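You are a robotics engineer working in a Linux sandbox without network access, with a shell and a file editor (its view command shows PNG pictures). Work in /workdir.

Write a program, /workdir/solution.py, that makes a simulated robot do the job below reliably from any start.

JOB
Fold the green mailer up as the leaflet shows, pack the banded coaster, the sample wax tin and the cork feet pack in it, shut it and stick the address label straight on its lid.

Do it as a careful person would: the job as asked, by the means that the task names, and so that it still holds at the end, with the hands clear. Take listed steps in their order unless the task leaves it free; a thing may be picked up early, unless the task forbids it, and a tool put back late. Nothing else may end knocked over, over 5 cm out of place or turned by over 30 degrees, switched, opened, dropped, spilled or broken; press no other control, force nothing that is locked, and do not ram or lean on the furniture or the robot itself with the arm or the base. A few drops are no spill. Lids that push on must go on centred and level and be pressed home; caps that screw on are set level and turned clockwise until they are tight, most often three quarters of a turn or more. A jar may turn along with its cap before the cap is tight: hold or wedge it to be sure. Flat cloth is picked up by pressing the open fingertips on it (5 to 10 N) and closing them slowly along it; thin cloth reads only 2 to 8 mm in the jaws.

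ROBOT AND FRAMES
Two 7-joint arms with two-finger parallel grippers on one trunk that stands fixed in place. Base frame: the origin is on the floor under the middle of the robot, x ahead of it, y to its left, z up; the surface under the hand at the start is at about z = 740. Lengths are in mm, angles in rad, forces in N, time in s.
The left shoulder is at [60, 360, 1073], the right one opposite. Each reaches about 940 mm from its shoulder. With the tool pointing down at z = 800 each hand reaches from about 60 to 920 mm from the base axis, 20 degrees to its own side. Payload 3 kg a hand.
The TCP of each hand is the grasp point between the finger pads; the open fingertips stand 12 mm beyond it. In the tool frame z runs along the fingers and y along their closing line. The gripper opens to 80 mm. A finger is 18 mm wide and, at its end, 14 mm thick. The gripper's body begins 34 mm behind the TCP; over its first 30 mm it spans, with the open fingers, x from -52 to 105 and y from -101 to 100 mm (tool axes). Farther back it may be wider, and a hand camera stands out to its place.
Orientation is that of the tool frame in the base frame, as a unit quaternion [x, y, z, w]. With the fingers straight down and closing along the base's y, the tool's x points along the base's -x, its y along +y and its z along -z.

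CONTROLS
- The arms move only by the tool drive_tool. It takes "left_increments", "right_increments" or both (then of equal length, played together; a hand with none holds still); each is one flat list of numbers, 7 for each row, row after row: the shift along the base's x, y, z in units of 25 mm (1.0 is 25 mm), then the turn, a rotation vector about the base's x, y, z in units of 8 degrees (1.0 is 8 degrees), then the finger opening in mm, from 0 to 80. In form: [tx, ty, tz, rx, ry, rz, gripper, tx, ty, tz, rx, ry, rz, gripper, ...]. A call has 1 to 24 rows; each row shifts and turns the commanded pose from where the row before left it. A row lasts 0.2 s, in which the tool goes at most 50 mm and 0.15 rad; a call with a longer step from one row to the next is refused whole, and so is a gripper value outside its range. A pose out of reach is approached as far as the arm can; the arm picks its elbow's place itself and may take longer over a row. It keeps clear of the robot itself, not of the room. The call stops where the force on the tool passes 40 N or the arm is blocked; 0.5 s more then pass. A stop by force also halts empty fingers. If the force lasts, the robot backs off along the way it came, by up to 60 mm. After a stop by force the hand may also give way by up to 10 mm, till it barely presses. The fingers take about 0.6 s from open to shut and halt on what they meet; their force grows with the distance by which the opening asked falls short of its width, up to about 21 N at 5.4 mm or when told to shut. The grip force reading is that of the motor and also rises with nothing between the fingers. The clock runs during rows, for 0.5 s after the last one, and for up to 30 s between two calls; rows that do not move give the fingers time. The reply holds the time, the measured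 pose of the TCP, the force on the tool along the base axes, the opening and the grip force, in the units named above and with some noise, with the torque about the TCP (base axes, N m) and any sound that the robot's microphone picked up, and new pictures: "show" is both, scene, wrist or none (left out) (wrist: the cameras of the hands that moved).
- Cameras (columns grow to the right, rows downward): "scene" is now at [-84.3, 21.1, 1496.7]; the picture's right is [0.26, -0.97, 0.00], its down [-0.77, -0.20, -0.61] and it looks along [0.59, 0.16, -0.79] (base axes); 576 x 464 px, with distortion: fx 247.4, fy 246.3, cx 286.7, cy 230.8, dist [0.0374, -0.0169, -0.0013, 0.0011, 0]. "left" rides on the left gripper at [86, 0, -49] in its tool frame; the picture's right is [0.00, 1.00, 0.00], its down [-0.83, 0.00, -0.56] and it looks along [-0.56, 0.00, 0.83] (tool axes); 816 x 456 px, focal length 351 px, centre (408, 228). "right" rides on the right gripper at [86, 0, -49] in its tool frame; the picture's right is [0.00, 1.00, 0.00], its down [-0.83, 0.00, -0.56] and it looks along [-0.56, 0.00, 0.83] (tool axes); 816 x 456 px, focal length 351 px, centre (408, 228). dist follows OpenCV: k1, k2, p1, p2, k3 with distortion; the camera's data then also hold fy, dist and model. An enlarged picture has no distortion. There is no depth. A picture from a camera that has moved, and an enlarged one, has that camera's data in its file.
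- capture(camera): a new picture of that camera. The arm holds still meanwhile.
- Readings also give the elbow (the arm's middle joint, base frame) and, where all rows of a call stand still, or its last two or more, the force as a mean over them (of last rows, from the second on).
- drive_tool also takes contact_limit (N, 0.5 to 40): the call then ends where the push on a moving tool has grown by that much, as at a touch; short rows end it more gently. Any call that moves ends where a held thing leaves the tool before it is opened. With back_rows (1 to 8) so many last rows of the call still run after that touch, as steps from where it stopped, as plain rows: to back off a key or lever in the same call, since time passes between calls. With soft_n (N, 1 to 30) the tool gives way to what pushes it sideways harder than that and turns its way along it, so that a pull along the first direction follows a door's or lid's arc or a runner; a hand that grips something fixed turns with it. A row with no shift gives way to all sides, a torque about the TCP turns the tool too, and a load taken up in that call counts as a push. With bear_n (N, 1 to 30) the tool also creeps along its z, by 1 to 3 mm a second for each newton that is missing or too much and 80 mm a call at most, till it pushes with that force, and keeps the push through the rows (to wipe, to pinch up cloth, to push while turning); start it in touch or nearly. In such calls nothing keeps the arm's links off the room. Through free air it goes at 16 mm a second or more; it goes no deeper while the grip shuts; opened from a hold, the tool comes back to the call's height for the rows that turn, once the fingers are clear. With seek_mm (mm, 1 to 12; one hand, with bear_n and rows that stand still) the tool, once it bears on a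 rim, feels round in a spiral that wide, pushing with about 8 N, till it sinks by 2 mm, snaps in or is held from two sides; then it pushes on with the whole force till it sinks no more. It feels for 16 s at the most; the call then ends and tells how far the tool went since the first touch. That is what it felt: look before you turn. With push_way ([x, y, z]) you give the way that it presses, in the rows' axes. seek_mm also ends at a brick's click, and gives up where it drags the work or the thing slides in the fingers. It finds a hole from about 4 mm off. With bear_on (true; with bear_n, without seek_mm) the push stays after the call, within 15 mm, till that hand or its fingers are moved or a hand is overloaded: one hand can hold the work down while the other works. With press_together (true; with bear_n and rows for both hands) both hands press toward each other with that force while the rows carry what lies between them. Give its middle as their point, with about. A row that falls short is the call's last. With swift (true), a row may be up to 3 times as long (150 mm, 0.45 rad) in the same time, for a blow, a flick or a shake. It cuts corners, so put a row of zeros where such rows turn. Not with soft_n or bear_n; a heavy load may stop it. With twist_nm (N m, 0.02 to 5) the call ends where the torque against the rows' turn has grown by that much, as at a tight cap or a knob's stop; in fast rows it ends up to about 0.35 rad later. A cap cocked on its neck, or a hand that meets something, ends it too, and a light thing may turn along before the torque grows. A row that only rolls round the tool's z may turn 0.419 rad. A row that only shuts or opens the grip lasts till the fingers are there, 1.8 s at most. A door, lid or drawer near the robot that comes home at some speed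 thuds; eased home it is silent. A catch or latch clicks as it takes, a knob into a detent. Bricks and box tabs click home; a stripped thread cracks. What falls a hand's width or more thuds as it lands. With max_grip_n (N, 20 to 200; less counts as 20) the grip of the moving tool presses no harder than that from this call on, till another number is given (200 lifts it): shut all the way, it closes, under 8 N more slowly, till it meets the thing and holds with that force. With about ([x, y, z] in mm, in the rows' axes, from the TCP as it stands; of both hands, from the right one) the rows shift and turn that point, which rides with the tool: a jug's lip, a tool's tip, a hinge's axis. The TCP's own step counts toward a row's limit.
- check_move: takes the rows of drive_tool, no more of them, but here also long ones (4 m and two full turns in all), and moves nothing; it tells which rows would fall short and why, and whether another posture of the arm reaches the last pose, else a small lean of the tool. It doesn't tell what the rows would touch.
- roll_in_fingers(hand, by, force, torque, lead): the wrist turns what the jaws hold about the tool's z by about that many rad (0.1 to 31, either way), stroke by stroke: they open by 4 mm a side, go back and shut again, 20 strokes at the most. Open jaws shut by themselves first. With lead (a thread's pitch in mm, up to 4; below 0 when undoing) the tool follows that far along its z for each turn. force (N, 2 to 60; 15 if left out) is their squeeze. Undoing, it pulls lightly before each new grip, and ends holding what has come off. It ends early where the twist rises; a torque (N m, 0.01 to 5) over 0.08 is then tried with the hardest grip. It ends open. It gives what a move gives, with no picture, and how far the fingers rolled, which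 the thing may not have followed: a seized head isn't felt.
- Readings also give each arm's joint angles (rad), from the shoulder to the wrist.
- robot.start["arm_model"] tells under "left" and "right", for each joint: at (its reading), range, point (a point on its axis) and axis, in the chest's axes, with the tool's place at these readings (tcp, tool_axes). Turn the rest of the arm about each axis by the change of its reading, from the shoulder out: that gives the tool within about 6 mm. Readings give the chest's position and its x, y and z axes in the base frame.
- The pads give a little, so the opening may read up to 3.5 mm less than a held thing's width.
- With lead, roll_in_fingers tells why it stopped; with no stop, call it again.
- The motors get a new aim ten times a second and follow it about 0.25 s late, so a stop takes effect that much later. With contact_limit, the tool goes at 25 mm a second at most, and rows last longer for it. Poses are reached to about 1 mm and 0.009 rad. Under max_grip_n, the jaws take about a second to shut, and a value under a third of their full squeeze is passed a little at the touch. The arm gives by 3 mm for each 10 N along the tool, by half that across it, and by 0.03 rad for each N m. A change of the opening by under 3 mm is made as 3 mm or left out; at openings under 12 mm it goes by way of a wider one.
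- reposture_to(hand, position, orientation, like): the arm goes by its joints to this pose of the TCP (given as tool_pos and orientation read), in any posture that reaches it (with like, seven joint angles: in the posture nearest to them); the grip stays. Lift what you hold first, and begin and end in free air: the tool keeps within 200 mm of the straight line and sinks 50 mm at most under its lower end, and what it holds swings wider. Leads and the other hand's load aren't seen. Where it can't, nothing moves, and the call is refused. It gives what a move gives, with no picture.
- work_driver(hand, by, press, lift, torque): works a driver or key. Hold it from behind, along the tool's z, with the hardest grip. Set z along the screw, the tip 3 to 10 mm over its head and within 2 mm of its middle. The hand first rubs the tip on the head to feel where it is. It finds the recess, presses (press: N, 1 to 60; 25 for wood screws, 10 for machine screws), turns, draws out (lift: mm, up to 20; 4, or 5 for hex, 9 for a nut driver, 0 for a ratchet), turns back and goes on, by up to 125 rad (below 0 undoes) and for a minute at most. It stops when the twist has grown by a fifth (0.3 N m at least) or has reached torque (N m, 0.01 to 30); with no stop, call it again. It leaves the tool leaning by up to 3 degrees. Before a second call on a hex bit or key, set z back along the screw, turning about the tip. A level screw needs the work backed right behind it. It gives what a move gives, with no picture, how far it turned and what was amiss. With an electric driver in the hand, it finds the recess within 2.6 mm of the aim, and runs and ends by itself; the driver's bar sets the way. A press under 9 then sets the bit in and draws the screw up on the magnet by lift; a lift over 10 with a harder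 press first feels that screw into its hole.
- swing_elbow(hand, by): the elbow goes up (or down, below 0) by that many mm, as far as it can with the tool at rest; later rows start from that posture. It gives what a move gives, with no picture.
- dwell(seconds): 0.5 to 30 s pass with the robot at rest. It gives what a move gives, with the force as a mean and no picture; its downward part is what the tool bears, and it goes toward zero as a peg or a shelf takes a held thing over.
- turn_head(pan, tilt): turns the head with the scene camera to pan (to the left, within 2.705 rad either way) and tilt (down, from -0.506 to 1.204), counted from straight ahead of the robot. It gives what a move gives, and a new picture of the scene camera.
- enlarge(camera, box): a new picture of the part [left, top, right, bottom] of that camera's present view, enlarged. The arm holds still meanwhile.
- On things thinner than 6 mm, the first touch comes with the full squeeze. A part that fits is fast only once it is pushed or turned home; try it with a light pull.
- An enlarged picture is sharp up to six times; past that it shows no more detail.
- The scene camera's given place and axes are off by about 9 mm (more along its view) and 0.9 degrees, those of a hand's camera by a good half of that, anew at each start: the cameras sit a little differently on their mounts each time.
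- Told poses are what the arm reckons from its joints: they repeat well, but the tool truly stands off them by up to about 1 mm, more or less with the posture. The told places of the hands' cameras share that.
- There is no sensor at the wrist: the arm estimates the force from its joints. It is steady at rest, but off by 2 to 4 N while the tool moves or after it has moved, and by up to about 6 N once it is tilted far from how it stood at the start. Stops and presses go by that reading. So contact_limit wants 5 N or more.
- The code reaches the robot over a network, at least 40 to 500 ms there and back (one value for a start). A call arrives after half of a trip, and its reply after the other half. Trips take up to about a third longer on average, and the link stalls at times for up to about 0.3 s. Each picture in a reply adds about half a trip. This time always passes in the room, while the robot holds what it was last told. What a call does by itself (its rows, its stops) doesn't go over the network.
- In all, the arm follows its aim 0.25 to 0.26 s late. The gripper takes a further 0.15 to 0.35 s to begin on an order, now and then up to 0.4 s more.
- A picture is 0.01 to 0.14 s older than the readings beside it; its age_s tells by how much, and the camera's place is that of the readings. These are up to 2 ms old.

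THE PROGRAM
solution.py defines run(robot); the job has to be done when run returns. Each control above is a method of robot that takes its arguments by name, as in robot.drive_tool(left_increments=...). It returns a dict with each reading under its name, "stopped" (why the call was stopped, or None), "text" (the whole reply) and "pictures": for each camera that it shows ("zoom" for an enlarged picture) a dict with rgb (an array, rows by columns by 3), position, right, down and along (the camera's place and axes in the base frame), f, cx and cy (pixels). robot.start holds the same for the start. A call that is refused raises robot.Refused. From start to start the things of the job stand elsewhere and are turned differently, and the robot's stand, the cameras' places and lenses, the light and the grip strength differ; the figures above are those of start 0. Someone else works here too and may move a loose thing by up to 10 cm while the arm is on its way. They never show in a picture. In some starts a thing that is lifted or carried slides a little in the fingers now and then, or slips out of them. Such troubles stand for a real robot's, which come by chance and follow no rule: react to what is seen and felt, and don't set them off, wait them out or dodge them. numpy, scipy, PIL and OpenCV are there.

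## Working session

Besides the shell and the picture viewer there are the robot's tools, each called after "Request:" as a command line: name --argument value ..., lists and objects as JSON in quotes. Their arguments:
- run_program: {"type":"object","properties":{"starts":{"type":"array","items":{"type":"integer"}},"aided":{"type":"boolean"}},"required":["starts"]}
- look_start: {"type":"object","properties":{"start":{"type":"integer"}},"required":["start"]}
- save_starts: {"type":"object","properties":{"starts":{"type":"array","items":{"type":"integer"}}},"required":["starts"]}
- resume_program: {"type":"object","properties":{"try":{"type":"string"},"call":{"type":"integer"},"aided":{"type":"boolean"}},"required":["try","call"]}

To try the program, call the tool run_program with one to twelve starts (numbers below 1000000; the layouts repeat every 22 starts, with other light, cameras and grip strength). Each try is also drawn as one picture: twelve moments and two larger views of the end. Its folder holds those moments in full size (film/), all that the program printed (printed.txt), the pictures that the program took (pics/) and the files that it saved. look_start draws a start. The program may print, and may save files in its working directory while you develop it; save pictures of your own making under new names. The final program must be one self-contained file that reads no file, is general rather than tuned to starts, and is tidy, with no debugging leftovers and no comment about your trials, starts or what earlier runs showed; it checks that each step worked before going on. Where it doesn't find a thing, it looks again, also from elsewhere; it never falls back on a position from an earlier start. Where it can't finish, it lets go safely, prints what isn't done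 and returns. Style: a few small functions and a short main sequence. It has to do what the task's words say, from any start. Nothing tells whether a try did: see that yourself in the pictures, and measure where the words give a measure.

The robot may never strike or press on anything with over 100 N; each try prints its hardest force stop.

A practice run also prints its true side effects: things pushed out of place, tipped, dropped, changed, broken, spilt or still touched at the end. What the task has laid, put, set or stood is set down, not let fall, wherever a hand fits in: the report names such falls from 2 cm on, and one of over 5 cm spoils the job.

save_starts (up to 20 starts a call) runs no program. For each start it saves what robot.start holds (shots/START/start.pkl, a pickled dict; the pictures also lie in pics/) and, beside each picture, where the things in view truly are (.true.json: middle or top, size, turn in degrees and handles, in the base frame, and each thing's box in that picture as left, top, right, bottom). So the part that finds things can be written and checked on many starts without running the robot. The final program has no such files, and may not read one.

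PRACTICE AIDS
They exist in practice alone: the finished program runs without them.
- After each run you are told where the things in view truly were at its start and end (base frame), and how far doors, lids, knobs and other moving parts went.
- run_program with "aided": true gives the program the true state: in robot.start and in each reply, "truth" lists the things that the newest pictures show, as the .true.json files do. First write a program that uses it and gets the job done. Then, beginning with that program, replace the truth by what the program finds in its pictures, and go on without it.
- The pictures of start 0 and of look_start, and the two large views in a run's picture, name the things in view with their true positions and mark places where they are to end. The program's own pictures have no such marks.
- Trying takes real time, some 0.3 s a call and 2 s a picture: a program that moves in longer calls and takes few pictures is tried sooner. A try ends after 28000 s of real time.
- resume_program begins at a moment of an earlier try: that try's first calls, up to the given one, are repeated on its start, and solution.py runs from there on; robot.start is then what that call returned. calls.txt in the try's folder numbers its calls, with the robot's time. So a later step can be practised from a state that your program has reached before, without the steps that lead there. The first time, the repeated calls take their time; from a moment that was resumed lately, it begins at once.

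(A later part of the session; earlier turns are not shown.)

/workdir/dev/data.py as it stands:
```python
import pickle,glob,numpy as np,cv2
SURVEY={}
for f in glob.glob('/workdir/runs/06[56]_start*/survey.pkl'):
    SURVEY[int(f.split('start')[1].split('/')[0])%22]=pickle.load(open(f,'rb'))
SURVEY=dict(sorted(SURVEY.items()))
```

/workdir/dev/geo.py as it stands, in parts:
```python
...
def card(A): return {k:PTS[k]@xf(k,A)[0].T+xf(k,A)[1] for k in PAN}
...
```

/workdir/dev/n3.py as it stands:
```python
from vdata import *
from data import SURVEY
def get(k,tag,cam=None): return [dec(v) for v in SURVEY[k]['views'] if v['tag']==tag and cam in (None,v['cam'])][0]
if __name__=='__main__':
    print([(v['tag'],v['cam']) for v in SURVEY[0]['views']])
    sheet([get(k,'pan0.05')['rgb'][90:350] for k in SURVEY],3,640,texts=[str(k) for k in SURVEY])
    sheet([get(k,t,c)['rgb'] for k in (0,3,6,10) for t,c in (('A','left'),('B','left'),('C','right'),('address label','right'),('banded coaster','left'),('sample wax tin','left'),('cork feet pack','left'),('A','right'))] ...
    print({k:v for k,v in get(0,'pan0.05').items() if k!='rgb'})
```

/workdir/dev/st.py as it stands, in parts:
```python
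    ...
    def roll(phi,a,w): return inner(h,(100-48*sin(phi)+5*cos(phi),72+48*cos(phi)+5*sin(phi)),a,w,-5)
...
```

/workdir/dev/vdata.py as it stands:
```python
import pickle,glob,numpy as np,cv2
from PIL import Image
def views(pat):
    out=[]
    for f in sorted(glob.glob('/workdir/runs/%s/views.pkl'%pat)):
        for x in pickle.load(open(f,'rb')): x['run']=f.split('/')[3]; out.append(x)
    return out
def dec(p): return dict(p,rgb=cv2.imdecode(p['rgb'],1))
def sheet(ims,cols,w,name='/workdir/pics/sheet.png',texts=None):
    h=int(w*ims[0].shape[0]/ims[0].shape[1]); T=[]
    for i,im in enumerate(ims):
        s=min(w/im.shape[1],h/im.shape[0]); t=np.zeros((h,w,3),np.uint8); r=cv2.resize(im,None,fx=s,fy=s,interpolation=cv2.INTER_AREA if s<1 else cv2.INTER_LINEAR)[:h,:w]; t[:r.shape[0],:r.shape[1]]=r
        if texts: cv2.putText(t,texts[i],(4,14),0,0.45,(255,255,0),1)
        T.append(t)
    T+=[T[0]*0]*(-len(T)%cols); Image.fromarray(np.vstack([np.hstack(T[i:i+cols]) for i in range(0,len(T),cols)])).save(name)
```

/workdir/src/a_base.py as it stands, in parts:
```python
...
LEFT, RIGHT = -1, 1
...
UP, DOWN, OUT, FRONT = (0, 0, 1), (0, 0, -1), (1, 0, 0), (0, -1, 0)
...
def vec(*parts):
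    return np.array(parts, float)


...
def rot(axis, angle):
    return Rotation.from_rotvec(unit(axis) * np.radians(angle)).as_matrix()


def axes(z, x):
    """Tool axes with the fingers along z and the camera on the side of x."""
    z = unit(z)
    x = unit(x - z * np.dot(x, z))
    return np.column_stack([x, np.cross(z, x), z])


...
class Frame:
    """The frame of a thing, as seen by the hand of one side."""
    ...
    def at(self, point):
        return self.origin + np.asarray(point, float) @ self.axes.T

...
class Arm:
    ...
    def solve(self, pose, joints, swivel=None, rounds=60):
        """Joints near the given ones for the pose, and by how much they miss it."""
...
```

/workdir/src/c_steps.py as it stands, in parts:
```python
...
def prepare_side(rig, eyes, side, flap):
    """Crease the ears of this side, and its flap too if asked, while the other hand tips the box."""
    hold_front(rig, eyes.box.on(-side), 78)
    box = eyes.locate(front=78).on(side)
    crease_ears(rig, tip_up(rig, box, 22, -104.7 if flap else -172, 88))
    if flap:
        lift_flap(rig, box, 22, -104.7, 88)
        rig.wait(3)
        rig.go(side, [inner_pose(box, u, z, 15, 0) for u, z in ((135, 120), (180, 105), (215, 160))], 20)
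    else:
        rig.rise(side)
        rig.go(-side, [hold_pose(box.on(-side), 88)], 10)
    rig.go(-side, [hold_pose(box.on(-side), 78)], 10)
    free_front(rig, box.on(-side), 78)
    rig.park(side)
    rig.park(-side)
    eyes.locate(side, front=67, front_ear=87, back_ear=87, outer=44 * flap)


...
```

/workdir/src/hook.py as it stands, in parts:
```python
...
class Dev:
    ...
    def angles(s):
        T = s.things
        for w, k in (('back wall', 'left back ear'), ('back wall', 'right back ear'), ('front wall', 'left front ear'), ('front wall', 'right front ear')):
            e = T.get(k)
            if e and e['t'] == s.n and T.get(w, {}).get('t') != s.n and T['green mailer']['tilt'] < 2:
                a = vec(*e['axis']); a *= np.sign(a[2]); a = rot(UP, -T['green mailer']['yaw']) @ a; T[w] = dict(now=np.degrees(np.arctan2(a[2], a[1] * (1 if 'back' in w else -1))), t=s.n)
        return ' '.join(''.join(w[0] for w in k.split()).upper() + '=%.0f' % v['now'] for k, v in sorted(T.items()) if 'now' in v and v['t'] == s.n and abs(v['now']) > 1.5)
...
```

View /workdir/pics/sheet.png

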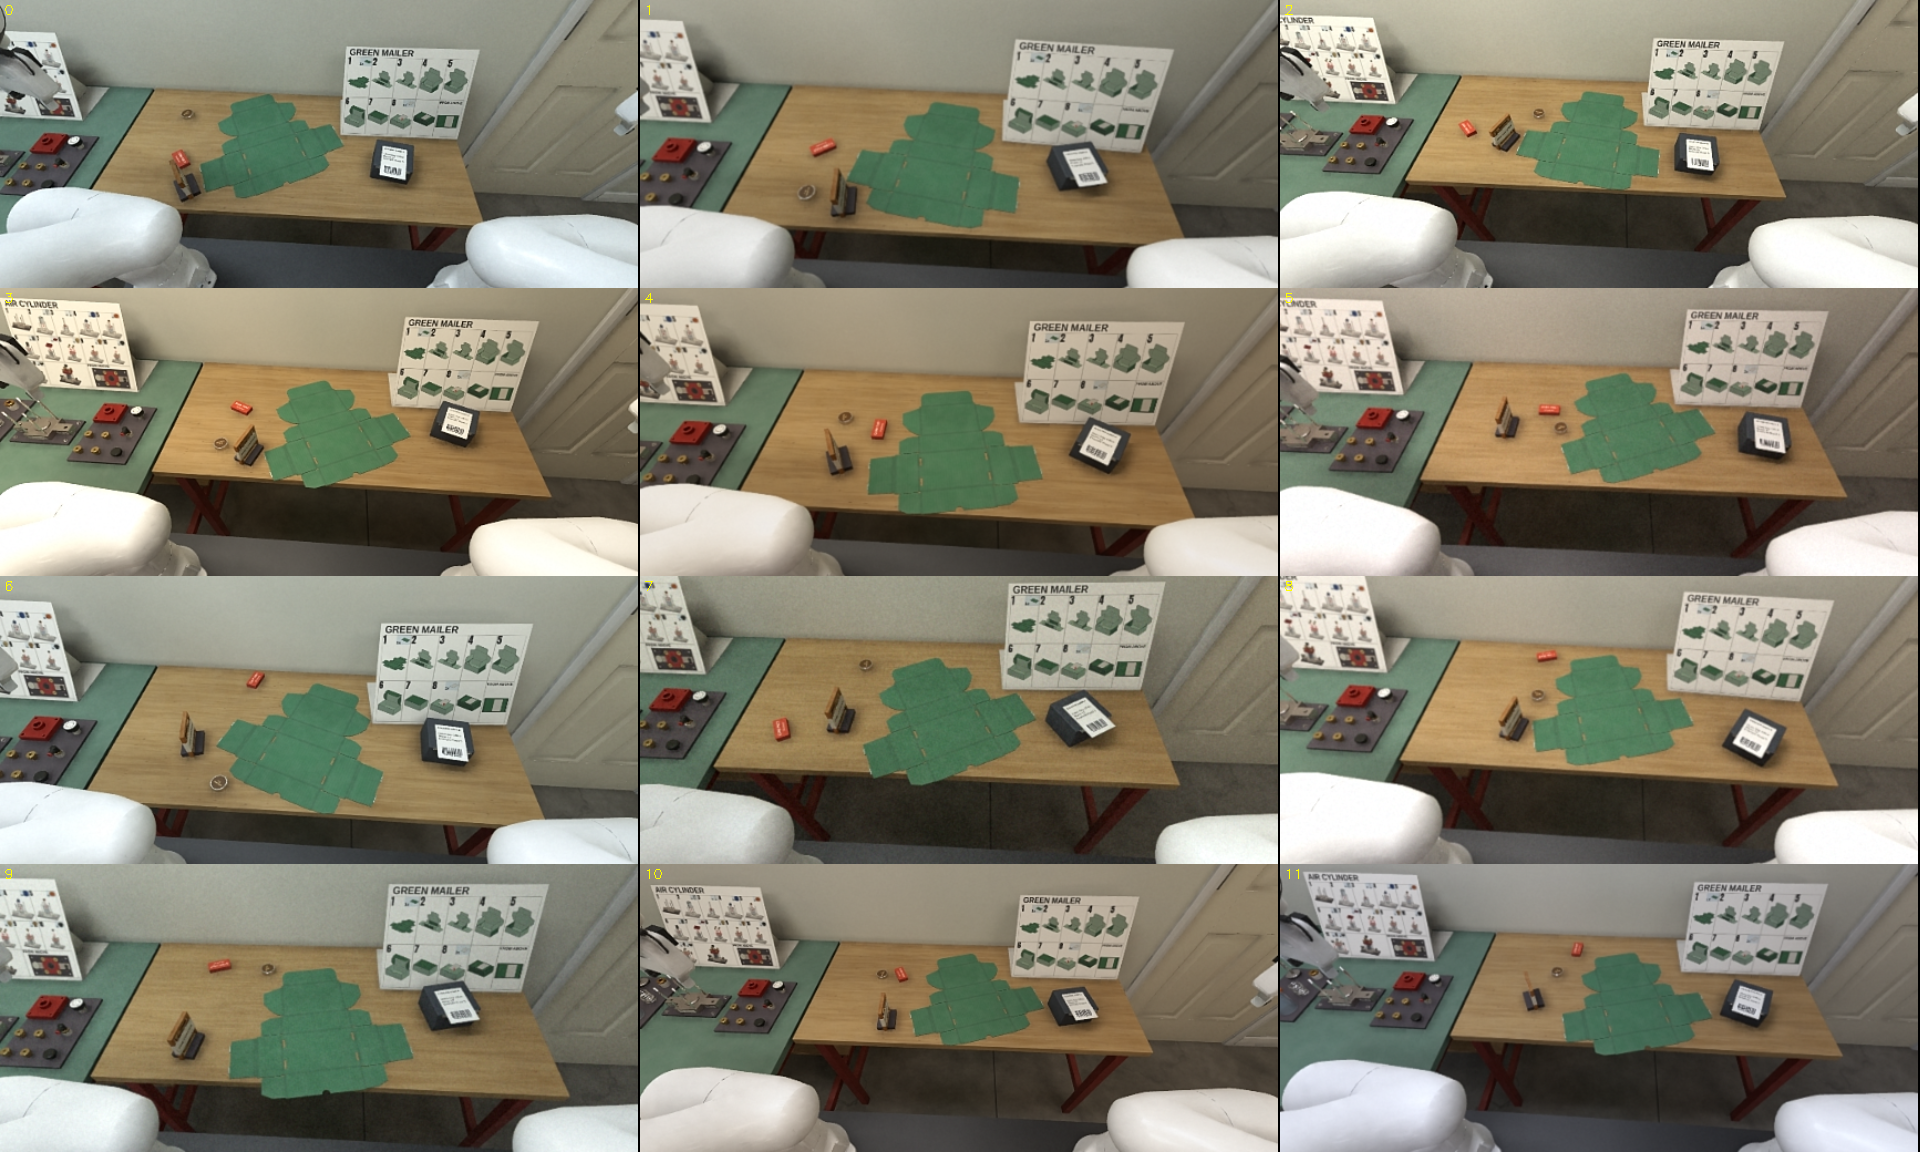

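View /workdir/pics/a.png

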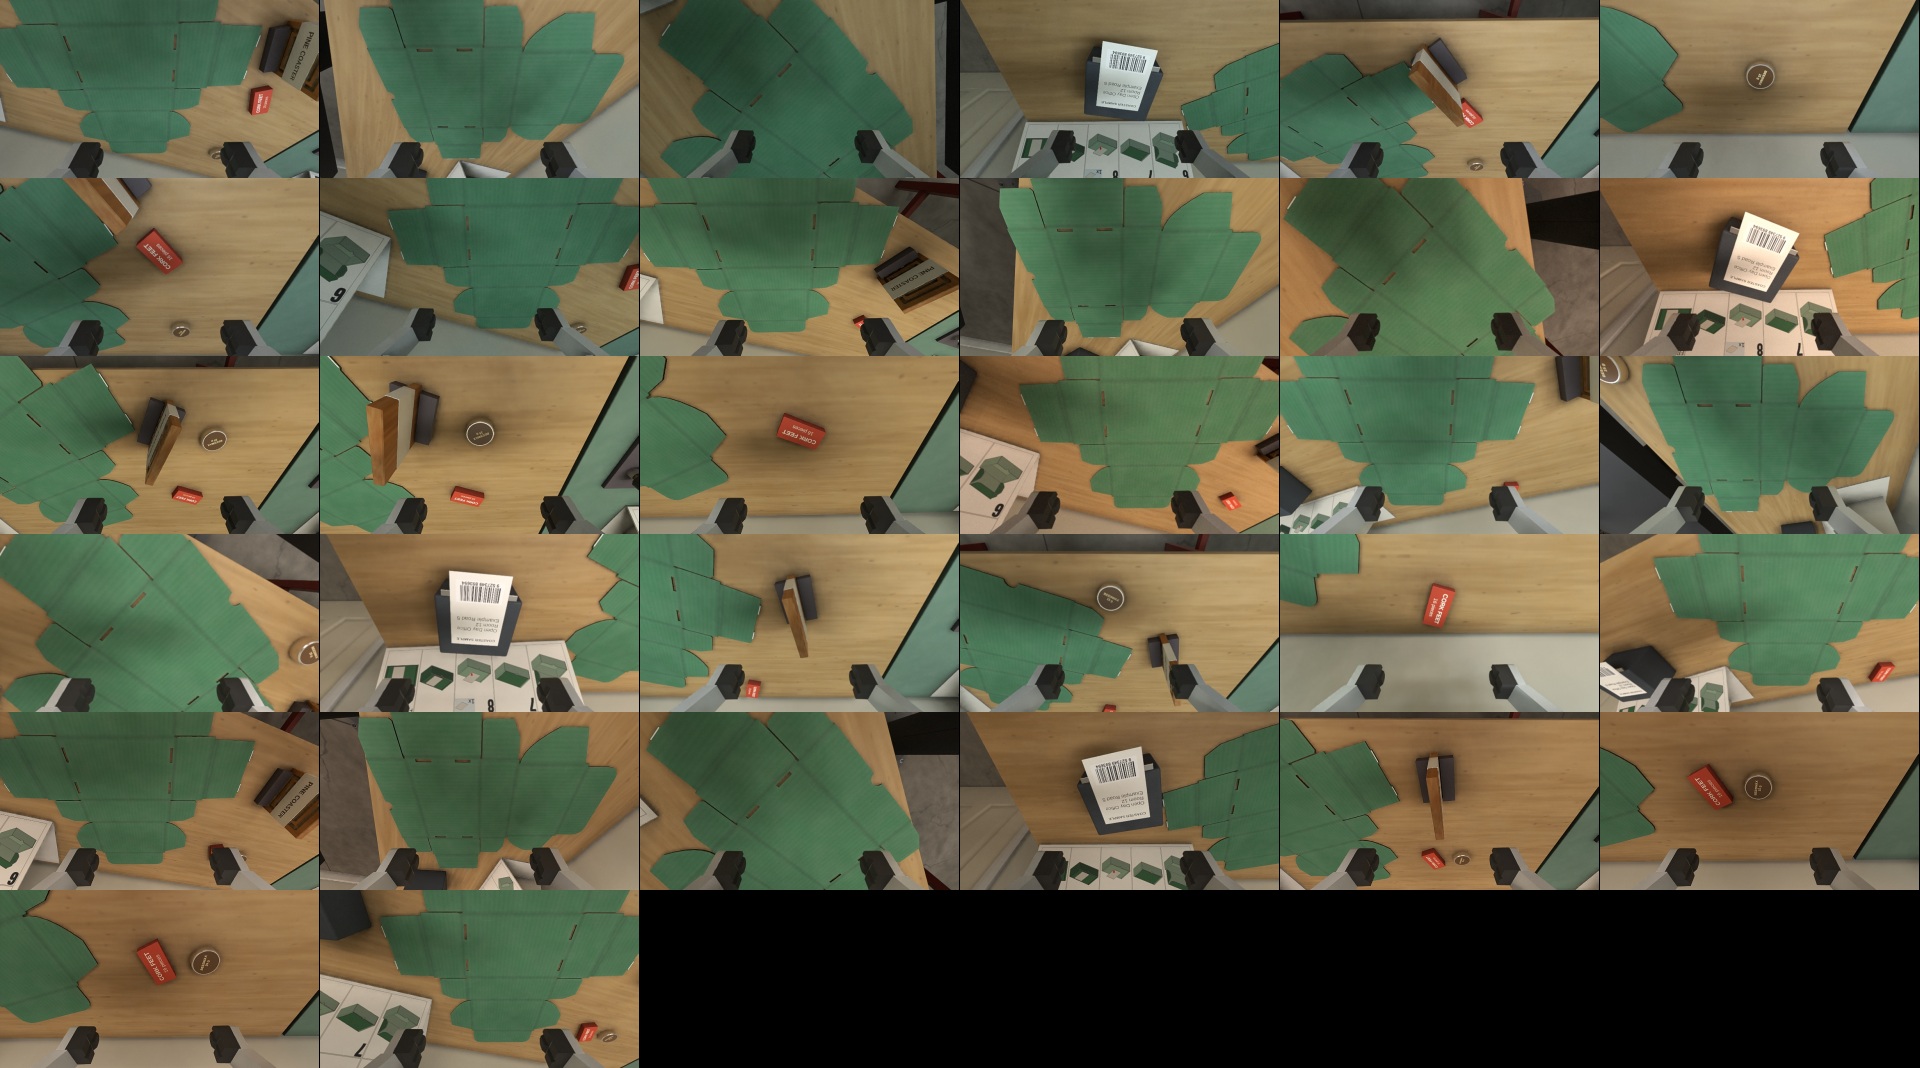

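```bash
cd /workdir/dev; cat > n4.py <<'E'
from n3 import *
def proj(p,X):
    d=np.asarray(X,float)-p['position']; z=d@p['along']; return np.stack([p['cx']+p['f']*(d@p['right'])/z,p['cy']+p['f']*(d@p['down'])/z],-1)
def crop(p,c,r):
    x,y=proj(p,c); s=r*p['f']/((np.array(c)-p['position'])@p['along']); M=np.array([[s/100,0,x-s],[0,s/100,y-s]])
    return cv2.warpAffine(p['rgb'],M,(200,200),flags=cv2.WARP_INVERSE_MAP|cv2.INTER_LINEAR)
if __name__=='__main__':
  ims=[]
  for k in (0,1,3,5,6,7,10,11):
    T=SURVEY[k]['things']
    for n,r in (('sample wax tin',50),('banded coaster',90),('cork feet pack',60),('address label',100)):
        ims+=[crop(get(k,'zr' if 'label' in n else 'zl'),T[n]['centre'],r),crop(get(k,n),T[n]['centre'],r)]
  sheet(ims,8,200)
  for n in ('sample wax tin','banded coaster','coaster stand','cork feet pack','address label','label feeder'): print(SURVEY[0]['things'][n])
E
python3 n4.py
```

```text
{'name': 'sample wax tin', 'centre': [639.0, 539.0, 748.0], 'size': [44.0, 44.0, 16.0], 'yaw': -21.0, 'tilt': 0, 'foot_top_z': [740.0, 756.0], 't': 39}
{'name': 'banded coaster', 'centre': [320.0, 432.0, 791.0], 'size': [95.0, 95.0, 12.0], 'yaw': -54.0, 'tilt': 90, 'foot_top_z': [744.0, 839.0], 't': 39}
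{'name': 'coaster stand', 'centre': [320.0, 432.0, 748.0], 'size': [60.0, 80.0, 16.0], 'yaw': -54.0, 'tilt': 0, 'foot_top_z': [740.0, 756.0], 't': 39}
{'name': 'cork feet pack', 'centre': [426.0, 489.0, 748.0], 'size': [70.0, 36.0, 16.0], 'yaw': -139.0, 'tilt': 0, 'foot_top_z': [740.0, 756.0], 't': 39}
{'name': 'address label', 'centre': [408.0, -210.0, 815.0], 'size': [76.0, 114.0, 0.0], 'yaw': -100.0, 'tilt': 0, 'foot_top_z': [814.0, 816.0], 't': 39}
{'name': 'label feeder', 'centre': [434.0, -215.0, 777.0], 'size': [120.0, 118.0, 75.0], 'yaw': -100.0, 'tilt': 0, 'foot_top_z': [740.0, 815.0], 't': 24}
```

View /workdir/pics/sheet.png

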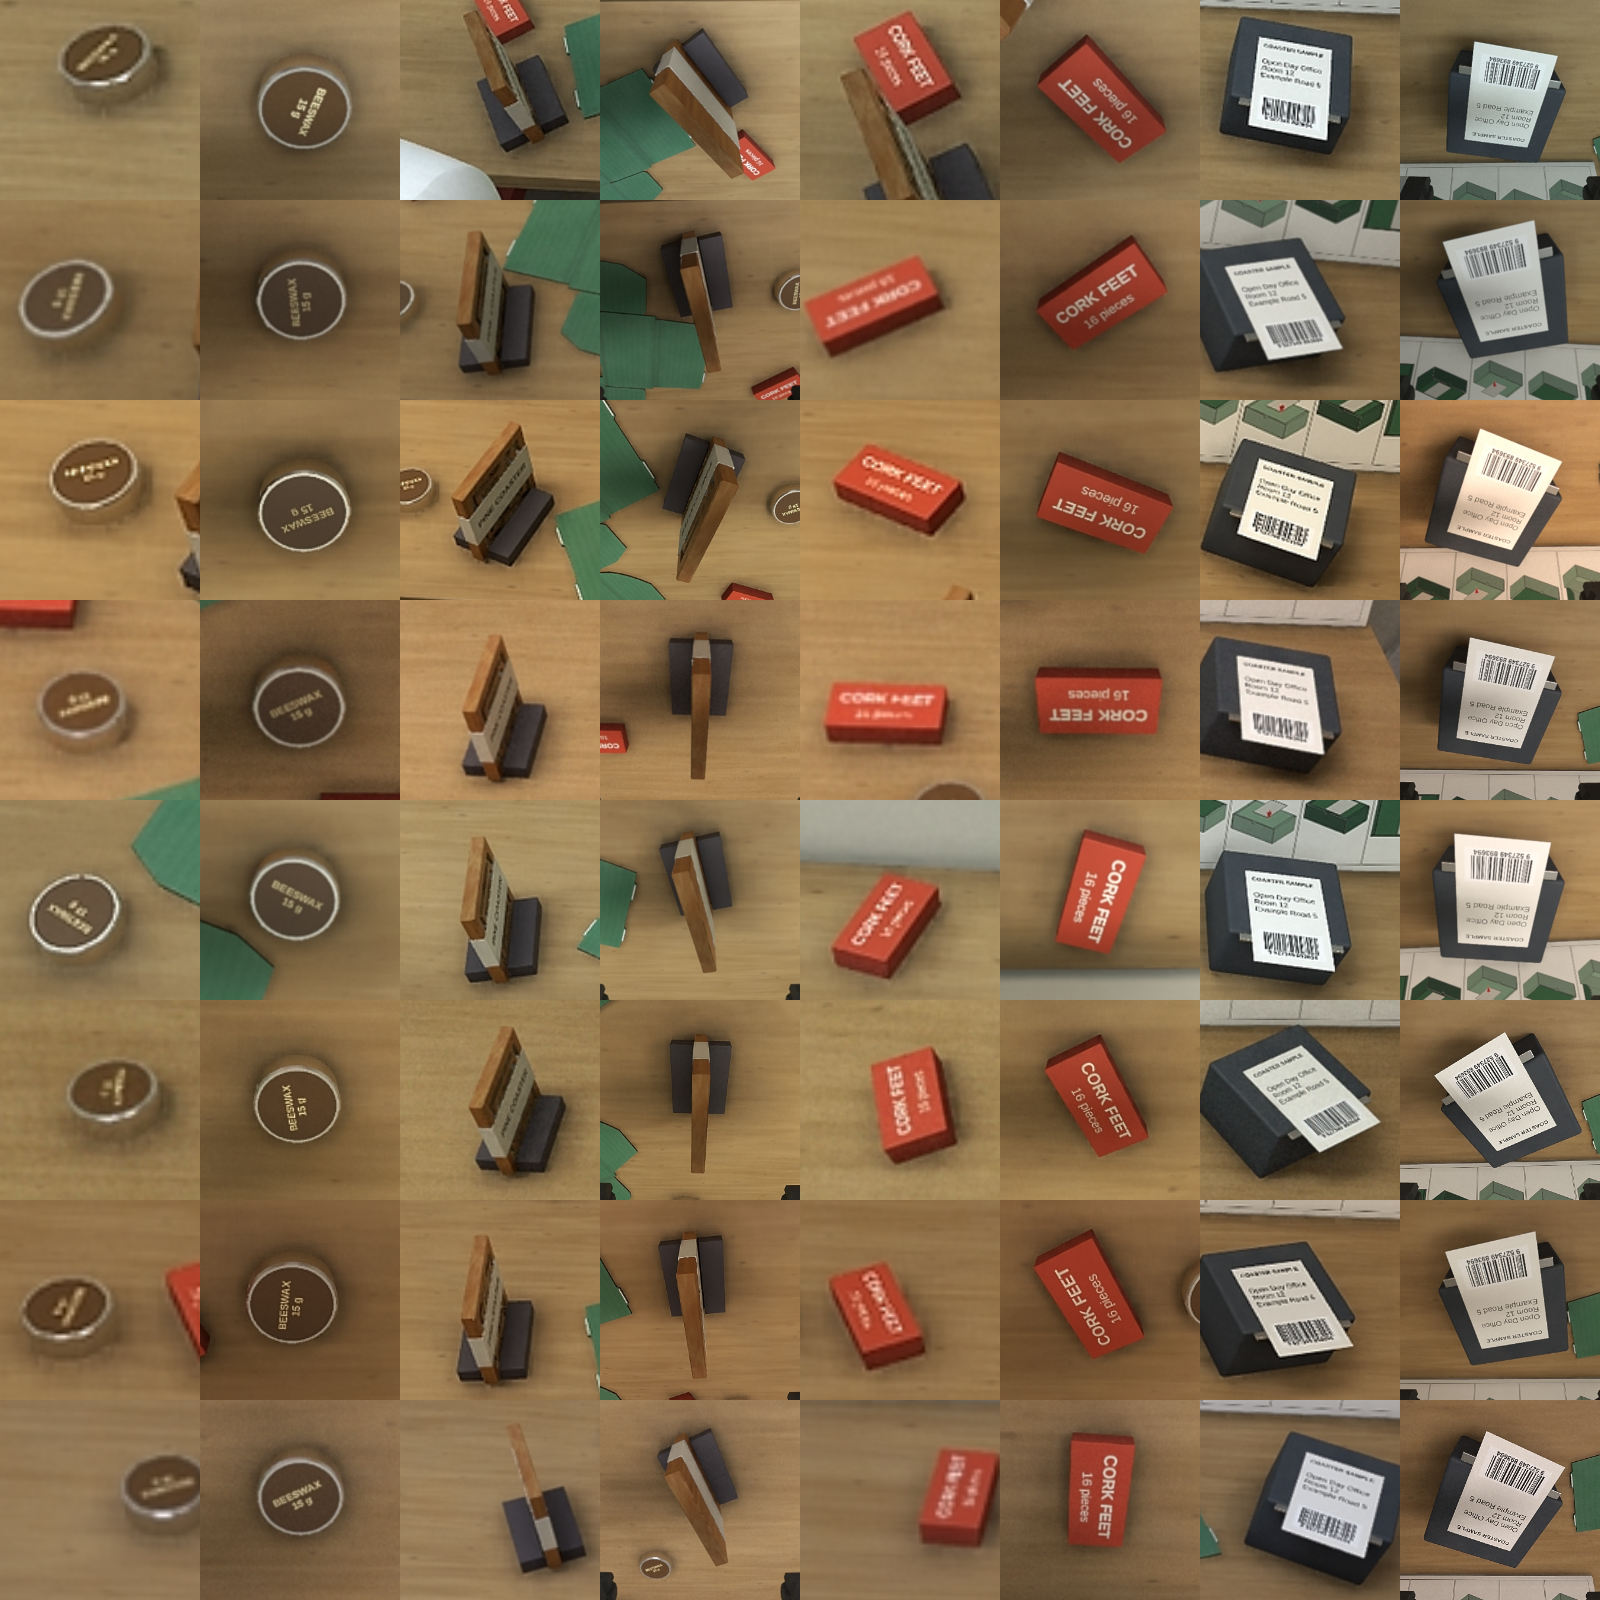

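```bash
cd /workdir; cat > src/b_model.py <<'E'
# ---------------------------------------------------------------- shapes

# Each panel of the blank with its parent and its outline, which begins and ends on its crease.
SPINE = {
    'base': (None, [(103.2, -63.8), (103.2, 63.8)]),
    'front': ('base', [(-100.5, -63.8), (-100.5, -130.2), (-10.5, -130.2), (-6, -121.5)]),
    'back': ('base', [(100.5, 63.8), (100.5, 131.7)]),
    'lid': ('back', [(92.3, 131.7), (92.3, 256.1)]),
    'tuck': ('lid', [(87.5, 256.1), (87.5, 298), (80, 312), (66, 317.5)])}
EAR = [(99.8, 67.5), (157, 67.5), (159.8, 70.5), (159.8, 113), (135, 126), (99.8, 128.5)]
FLAPS = {
    'front_ear': ('front', [(u, -v) for u, v in EAR[::-1]]),
    'back_ear': ('back', EAR),
    'outer': ('base', [(103.2, -65.5), (170.2, -65.5), (170.2, 65.5), (103.2, 65.5)]),
    'top': ('outer', [(170.2, -61.5), (177.2, -61.5), (177.2, 61.5), (170.2, 61.5)]),
    'inner': ('top', [(177.2, -61.5), (242.3, -58.5), (242.3, 58.5), (177.2, 61.5)]),
    'wing': ('lid', [(92.2, 134), (105, 137), (120, 146), (135, 163), (150, 188), (150, 229), (92.2, 250)])}


def mirrored(outline):
    return [(-u, v) for u, v in outline[::-1]]


def part(name, side):
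    return name, side * (name in FLAPS)


PANELS = {(name, 0): ((parent, 0), half + mirrored(half)) for name, (parent, half) in SPINE.items()}
PANELS.update({(name, side): (part(parent, side), outline if side == RIGHT else mirrored(outline))
               for side in HAND for name, (parent, outline) in FLAPS.items()})
CREASES = list(PANELS)[1:]


def mailer_faces(box, angles):
    """Both faces of each panel, counterclockwise as seen from outside the card."""
    moves, faces = {}, []
    for key, (parent, outline) in PANELS.items():
        points = np.c_[outline, [1.45] * len(outline)]
        turn, shift = moves.get(parent, (box.turn, box.origin))
        spin = rot(points[0] - points[-1], angles.get(key, 0))
        turn, shift = moves[key] = turn @ spin, shift + turn @ (points[0] - spin @ points[0])
        points = points @ turn.T + shift
        faces += [points + 1.45 * turn[:, 2], points[::-1] - 1.45 * turn[:, 2]]
    return faces


def prism(place, outline, foot, top):
    low, high = (place.at(np.c_[outline, [z] * len(outline)]) for z in (foot, top))
    return [high] + [vec(low[k - 1], low[k], high[k], high[k - 1]) for k in range(len(outline))]


def oblong(width, depth):
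    return vec((1, -1), (1, 1), (-1, 1), (-1, -1)) * (width / 2, depth / 2)


# ---------------------------------------------------------------- pictures

class View:
    """A picture; errors holds each camera's shift (mm) and turn (degrees) off its told place."""

    def __init__(self, picture, camera, errors):
        self.camera, self.errors, self.focus = camera, errors, picture['f']
        self.position, self.middle = vec(*picture['position']), vec(picture['cx'], picture['cy'])
        self.axes = np.column_stack([picture['right'], picture['down'], picture['along']])
        red, green, blue = cv2.GaussianBlur(picture['rgb'].astype(np.float32), (0, 0), 0.8).transpose(2, 0, 1)
        self.red, self.blue, self.level = red, blue, green - red
        self.tint, self.warmth = np.log((green + 6) / (red + 6)), np.log((red + 6) / (blue + 6))
        self.green = (self.tint > 0.2) & (green > blue + 2)
        self.wood = (self.tint < -0.08) & (self.tint > -0.6) & (self.warmth > 0.38)

    def local(self, points):
        error = self.errors[self.camera]
        turn = self.axes @ Rotation.from_rotvec(error[3:], degrees=True).as_matrix()
        return (points - self.position - self.axes @ error[:3]) @ turn

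    def flatten(self, local):
        return self.middle + self.focus * local[..., :2] / np.maximum(local[..., 2:], 5)

    def project(self, points):
        return self.flatten(self.local(points))

    def shows(self, face):
        corners = self.local(face)
        return corners[:, 2].min() > 15 and np.cross(corners, np.roll(corners, -1, 0)).sum(0) @ corners[0] < 0

    def silhouette(self, faces):
        mask = np.zeros(self.red.shape, np.uint8)
        for face in filter(self.shows, faces):
            cv2.fillPoly(mask, [np.int32(self.project(face) * 8)], 1, shift=3)
        return mask

    @staticmethod
    def sample(image, pixels):
        return cv2.remap(image.astype(np.float32), pixels.astype(np.float32), None, cv2.INTER_LINEAR)

    def edges(self, faces, reach):
        """Where green meets wood near the outline of the faces.

        Gives the points of the outline as blends of the corners, and for each its pixel and normal.
        """
        corners, blends, first = np.vstack(faces), [], 0
        for face in faces:
            for k in range(len(face) * self.shows(face)):
                count = int(np.linalg.norm(face[k] - face[k - 1]) / 6)
                blends += [(first + (k - 1) % len(face), first + k, (n + 0.5) / count) for n in range(count)]
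            first += len(face)
        start, end, share = np.array(blends + [(0, 1, 0)]).T
        blends = np.zeros((len(share), len(corners)))
        blends[range(len(share)), start.astype(int)], blends[range(len(share)), end.astype(int)] = 1 - share, share
        local, flat = self.local(blends @ corners), self.project(corners)
        pixels, scale = self.flatten(local), self.focus / np.maximum(local[:, 2:], 15)
        normals = (flat[end.astype(int)] - flat[start.astype(int)])[:, ::-1] * (-1, 1)
        normals /= np.linalg.norm(normals, axis=1, keepdims=True) + 1e-6
        steps = np.arange(-reach - 4, reach + 4.1, 0.5)
        lines = pixels[:, None] + (normals * scale)[:, None] * steps[:, None]
        covered = self.sample(self.silhouette(faces), lines)
        level, green, wood = (self.sample(image, lines) for image in (self.level, self.green, self.wood))
        drop = (level[:, :-4] - level[:, 4:])[:, 6:-6]
        best = (drop * green[:, 2:-14] * wood[:, 14:-2] / (1 + (steps[8:-8] / reach) ** 2)).argmax(1) + 8
        rows = np.arange(len(best))[:, None]
        near = best[:, None] + np.arange(-6, 7)
        profile = level[rows, near]
        inside = np.clip((profile - profile[:, -1:]) / np.maximum(profile[:, :1] - profile[:, -1:], 1), 0, 1)
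        offset = steps[best] + 0.5 * (inside.sum(1) - 6.5)
        good = (green[rows, near[:, :1]] * wood[rows, near[:, -1:]] > 0.5).all(1) \
            & (covered[:, (steps > 3) & (steps < 5)].max(1) < 0.5) & (covered[:, steps == -3][:, 0] > 0.5)
        return blends[good], (pixels + normals * scale * offset[:, None])[good], (normals / scale)[good]


def fit_mailer(views, box, angles, calibrate=False):
    """The place and the crease angles, and the cameras' errors if asked, that put the outline on the edges."""
    errors = views[0].errors
    guess = np.r_[box.origin[:2], box.yaw, [angles[key] for key in CREASES]]
    spread = np.r_[10, 10, 3, [0.01 if calibrate else 2 if angles[key] else 0.4 for key in CREASES]]
    if calibrate:
        guess = np.r_[guess, np.zeros(18)]
        spread = np.r_[spread, 2, 2, 4, 0.2, 0.2, 0.2, [1, 1, 1.5, 0.12, 0.12, 0.12] * 2]

    def faces(numbers):
        if calibrate:
            errors.update(zip(('scene', 'left', 'right'), numbers[-18:].reshape(3, 6)))
        return mailer_faces(Frame.flat(*numbers[:3]), dict(zip(CREASES, numbers[3:])))

    def misses(numbers):
        corners = np.vstack(faces(numbers))
        return np.concatenate([((view.project(blends @ corners) - pixels) * normals).sum(1)
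                               for view, (blends, pixels, normals) in zip(views, edges)])

    numbers = guess.copy()
    for reach in (14, 10, 6, 4, 3, 2):
        edges = [view.edges(faces(numbers), reach) for view in views]
        miss = misses(numbers)
        rates = np.column_stack([(misses(numbers + step) - miss) / 0.01 for step in 0.01 * np.diag(spread)])
        change = np.zeros(len(numbers))
        for _ in range(6):
            weights = 1 / (1 + ((miss + rates @ change) / (0.25 * reach)) ** 2)
            normal = (rates.T * weights) @ rates + np.eye(len(numbers))
            change = -np.linalg.solve(normal, (rates.T * weights) @ miss + (numbers - guess) / spread)
        numbers = numbers + change * spread
    faces(numbers)
    doubt = np.sqrt(np.diag(np.linalg.inv(normal))) * spread
    return Frame.flat(*numbers[:3]), dict(zip(CREASES, numbers[3:])), doubt, edges, misses(numbers)


def search(view, likeness, shape, place, turns, reach, size, step):
    """The place near a given one where the shape's silhouette, with a margin round it, fits the picture best."""
    inner, outer = int(size / step), int((size + reach) / step)
    grid = np.dstack([*np.mgrid[-outer:outer + 1, -outer:outer + 1] * step, np.zeros((2 * outer + 1,) * 2)])
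    pixels = view.project(place.at(grid))
    plan, found = view.sample(likeness, pixels), []
    for turn in turns:
        mask = view.sample(view.silhouette(shape(Frame(place.origin, place.turn @ rot(UP, turn)))),
                           pixels[outer - inner:outer + inner + 1, outer - inner:outer + inner + 1])
        pattern = 2 * mask - cv2.dilate(mask, np.ones((7, 7)))
        _, score, _, (column, row) = cv2.minMaxLoc(cv2.matchTemplate(plan, pattern, cv2.TM_CCORR))
        found.append((score / (abs(pattern).sum() + 1), turn, grid[row + inner, column + inner]))
    score, turn, shift = max(found, key=lambda item: item[0])
    return Frame(place.at(shift), place.turn @ rot(UP, turn)), score


E
cat > dev/v1.py <<'E'
from n3 import *
import time,sys
np.set_printoptions(precision=1,suppress=True,linewidth=200)
exec(open('/workdir/src/a_base.py').read()); exec(open('/workdir/src/b_model.py').read())
def true_box(T):
    A=[];B=[];t=T.get('green mailer'); yaw=t['yaw'] if t else None
    if t and t['tilt']<3: A.append((0,0)); B.append(t['centre'][:2])
    for k,a in {'left outer wall':(-103.2,0),'right outer wall':(103.2,0),'front wall':(0,-63.8),'back wall':(0,63.8),'lid':(0,131.7),'tuck flap':(0,256.1),'left inner wall':(-177.2,0),'right inner wall':(177.2,0)}.items():
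        if 'pivot' in T.get(k,{}) and T[k]['pivot'][2]<743: A.append(a); B.append(T[k]['pivot'][:2])
    A=np.array(A,float); B=np.array(B,float); a=A-A.mean(0); b=B-B.mean(0)
    if len(A)>1:
        y=np.degrees(np.arctan2((a[:,0]*b[:,1]-a[:,1]*b[:,0]).sum(),(a*b).sum())); yaw=y if yaw is None else np.clip(y,yaw-0.5,yaw+0.5)
    return Frame.flat(*(B.mean(0)-rot(UP,yaw)[:2,:2]@A.mean(0)),yaw)
def err(b,t): return np.r_[t.local(b.origin)[:2],b.yaw-t.yaw]
def draw(p,view,faces,e=None):
    im=p['rgb'].copy()
    for f in filter(view.shows,faces): cv2.polylines(im,[np.int32(view.project(f)*8)],True,(255,255,0),1,cv2.LINE_AA,3)
    if e is not None:
        for x in e[1]: cv2.circle(im,(int(x[0]*8),int(x[1]*8)),14,(255,0,255),-1,cv2.LINE_AA,3)
    return im
def calib(k,tags=('A','B','C'),hands=('left','right')):
    E={c:np.zeros(6) for c in ('scene','left','right')}; flat={c:0 for c in CREASES}
    P=[get(k,'zm')]+[get(k,t,h) for h in hands for t in tags]; Vs=[View(p,p['cam'],E) for p in P]
    shape=lambda place: mailer_faces(place,flat); v=Vs[0]
    b,s=search(v,v.green*1.-v.wood,shape,Frame.flat(480,40,-90),range(-45,46,5),200,340,5)
    b0=b=fit_mailer(Vs[:1],b,flat)[0]; v=Vs[1]
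    b,s2=search(v,v.green*1.-v.wood,shape,b,(-2,0,2),50,340,3)
    b=fit_mailer(Vs[1:],b,flat)[0]
    # carry the scene camera over
    d=Vs[0].local(b.origin); d0=Vs[0].local(b0.origin); a=d[:2]/d[2]-d0[:2]/d0[2]; E['scene']=np.r_[0,0,0,np.degrees([-a[1],a[0]]),0]
    return E,Vs,P,b,b0,flat,s,s2
if __name__=='__main__':
  for k in SURVEY:
    t0=time.time(); T=true_box(SURVEY[k]['things']); E,Vs,P,b,b0,flat,s,s2=calib(k)
    b2,ang,doubt,edges,m=fit_mailer(Vs,b,flat,True)
    print(k,'%.2f %.2f'%(s,s2),err(b0,T),err(b,T),err(b2,T),[len(e[0]) for e in edges],'%.2f'%np.median(abs(m)),*E.values(),'%.1f'%(time.time()-t0))
    if k==int(sys.argv[1]): sheet([draw(p,v,mailer_faces(b2,ang),e) for p,v,e in zip(P,Vs,edges)][1:]+[],2,900)
E
cd dev; python3 v1.py 1
```

```text
0 0.94 0.86 [ 5.  20.6 -0.4] [-3.   2.1 -0.1] [-0.6  0.6  0.1] [266, 205, 241, 128, 198, 216, 133] 0.40 [  3.5   7.4 -14.7  -0.5  -0.   -0.5] [-0.8 -1.4  8.5 -0.  -0.   0.1] [-2.4  0.2 -9.   0.  -0.2 -0.1] 1.5
1 0.94 0.90 [-15.1  -7.9  -0.1] [-0.9 -1.4  0.3] [-0.5 -1.1 -0. ] [278, 199, 226, 124, 201, 214, 114] 0.25 [ 4.4 -2.  -4.5  0.1  0.7 -0.2] [-1.3  2.3 -1.9  0.   0.3  0.4] [-0.8  4.3  7.3 -0.8 -0.1  0.1] 1.5
2 0.92 0.85 [-15.7  11.6  -0.1] [ 3.2 -3.9  0.6] [-0.2 -0.5 -0.1] [279, 205, 228, 101, 210, 232, 107] 0.29 [ 1.6  6.1 -2.2 -0.4  0.6 -0.1] [ 2.2  0.2 14.7 -0.1 -0.2  0.4] [-2.9 -2.  13.4  0.   0.3  0. ] 1.5
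3 0.93 0.89 [-5.5  5.1 -1.1] [ 0.1  1.5 -0. ] [-0.5  0.2  0.1] [279, 206, 219, 127, 203, 218, 111] 0.28 [  5.3   2.3 -13.5  -0.    0.1  -1.1] [-2.3 -2.6  5.9  0.1  0.5  0.5] [ 2.6  0.4  2.6 -0.  -0.   0.2] 1.5
4 0.94 0.89 [17.1 13.  -0.5] [ 2.6 -0.7 -0.3] [-0.2  0.6 -0.3] [282, 212, 239, 133, 211, 213, 107] 0.30 [-6.9  4.2 -0.7 -0.6 -0.5 -0. ] [ 3.3 -6.8  2.   0.1  0.7  0.1] [-1.7  2.   0.4 -0.1  0.3  0.1] 1.5
5 0.87 0.92 [-10.6   0.4   0.4] [-0.6  1.5 -0.9] [ 0.1 -0.2 -0.2] [279, 212, 240, 125, 208, 235, 141] 0.27 [  2.4   0.7 -17.5   0.4   0.5   0.4] [ 0.8 -0.9  3.6 -0.1  0.  -0.3] [ 2.  -1.3 -4.3 -0.2  0.1 -0.3] 1.7
6 0.92 0.87 [ -5.2 -18.   -0.6] [ 0.4 -4.  -0.4] [-0.3 -0.6 -0.2] [276, 203, 221, 117, 207, 235, 123] 0.26 [ 4.1 -3.1 -2.8  0.7  0.4 -0.7] [ 1.9  1.6 -2.9 -0.5  0.3  0. ] [ 2.7 -1.9 11.8 -0.6  0.   0.2] 1.6
7 0.91 0.85 [ 8.3 -3.   0.3] [-0.3  1.7 -0.5] [-0.1 -0.3 -0.4] [267, 188, 206, 120, 206, 201, 108] 0.31 [-2.6 -0.4  4.9 -0.1 -0.3  0.7] [ 0.8  0.9 -9.  -0.2  0.3 -0.5] [ 0.5 -2.3 -3.  -0.3  0.1 -0.1] 1.4
8 0.96 0.90 [ 0.9  7.9 -0.7] [-3.2  2.5 -0.4] [ 0.7  0.2 -0.2] [278, 213, 239, 129, 213, 238, 132] 0.26 [-1.1  1.1 -3.  -0.3  0.2 -0.6] [-4.3 -0.9  6.9  0.1 -0.5  0.2] [-3.6 -2.7  0.7 -0.2 -0.1 -0.3] 1.5
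9 0.91 0.88 [ 13.1 -12.4   0.1] [-3.7  1.6 -0.5] [-0.3 -0.3 -0.3] [237, 197, 172, 82, 167, 111, 81] 0.24 [-1.6 -0.4 -4.4  0.6 -0.7  0.6] [-1.2  3.6 -0.5 -0.1 -0.2 -0.4] [  4.   -2.3 -11.    0.2   0.2  -0.1] 1.6
10 0.92 0.92 [-14.4  -7.4   0.4] [-1.8 -4.   0. ] [-0.   0.4  0.1] [275, 209, 233, 125, 211, 231, 111] 0.24 [ 3.1 -4.7  6.6  0.3  0.5  0.2] [ 3.2 -0.1  2.8 -0.2  0.5  0.2] [-2.4 -0.9  5.7 -0.2 -0.1  0.1] 1.6
11 0.93 0.80 [29.7 -6.7 -0.9] [-1.5  0.9 -0.5] [-0.  -0.7 -0.4] [237, 193, 174, 94, 215, 195, 95] 0.35 [-7.8  0.9  1.  -0.  -1.2 -0.3] [  0.3   3.9 -10.2  -0.4  -0.    0. ] [-0.1 -4.  -0.1 -0.4  0.  -0.1] 1.4
```

```bash
cd /workdir/dev; cat > v2.py <<'E'
from v1 import *
from scipy.optimize import least_squares
import matplotlib; matplotlib.use('Agg'); import matplotlib.pyplot as plt
pts=[]
for k in SURVEY:
    T=true_box(SURVEY[k]['things']); E,Vs,P,b,b0,flat,s,s2=calib(k)
    b2,ang,doubt,edges,m=fit_mailer(Vs,b,flat,True); f0=[v.focus for v in Vs]; x0=np.r_[b2.origin[:2],b2.yaw,*E.values(),0,0,0]
    def res(x):
        E.update(zip(E,x[3:21].reshape(3,6))); C=np.vstack(mailer_faces(Frame.flat(*x[:3]),flat))
        for v,f in zip(Vs,f0): v.focus=f*(1+x[21+list(E).index(v.camera)]/100)
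        return np.concatenate([((v.project(B@C)-p)*n).sum(1) for v,(B,p,n) in zip(Vs,edges)]+[x[21:]*.3,x[3:21]*.05])
    r=least_squares(res,x0,loss='cauchy',f_scale=.5); print(k,err(Frame.flat(*r.x[:3]),T),r.x[[5,11,17]],r.x[21:],'%.2f'%np.median(abs(r.fun)))
    res(x0)
    for v,(B,p,n) in list(zip(Vs,edges))[1:]:
        e=E[v.camera]; R=v.axes@Rotation.from_rotvec(e[3:],degrees=True).as_matrix(); o=v.position+v.axes@e[:3]
        d=np.c_[(p-v.middle)/v.focus,np.ones(len(p))]@R.T; X=o+d*((742.9-o[2])/d[:,2:]); pts.append(b2.local(X)[:,:2])
X=np.vstack(pts); X[:,0]=abs(X[:,0]); fig,ax=plt.subplots(1,3,figsize=(19,10))
for a,lim in zip(ax,((-5,175,-135,-55),(100,250,-72,135),(55,155,125,322))):
    a.plot(*X.T,'.',ms=1.5)
    for _,o in PANELS.values(): o=np.array(o+o[:1]); a.plot(*o.T,'r',lw=.6)
    a.set_xlim(lim[:2]); a.set_ylim(lim[2:]); a.set_aspect(1); a.grid()
plt.tight_layout(); plt.savefig('/workdir/pics/a.png'); np.save('/tmp/outline.npy',X)
E
python3 v2.py
```

```text
Traceback (most recent call last):
  File "/workdir/dev/v2.py", line 3, in <module>
    import matplotlib; matplotlib.use('Agg'); import matplotlib.pyplot as plt
    ^^^^^^^^^^^^^^^^^
ModuleNotFoundError: No module named 'matplotlib'
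```

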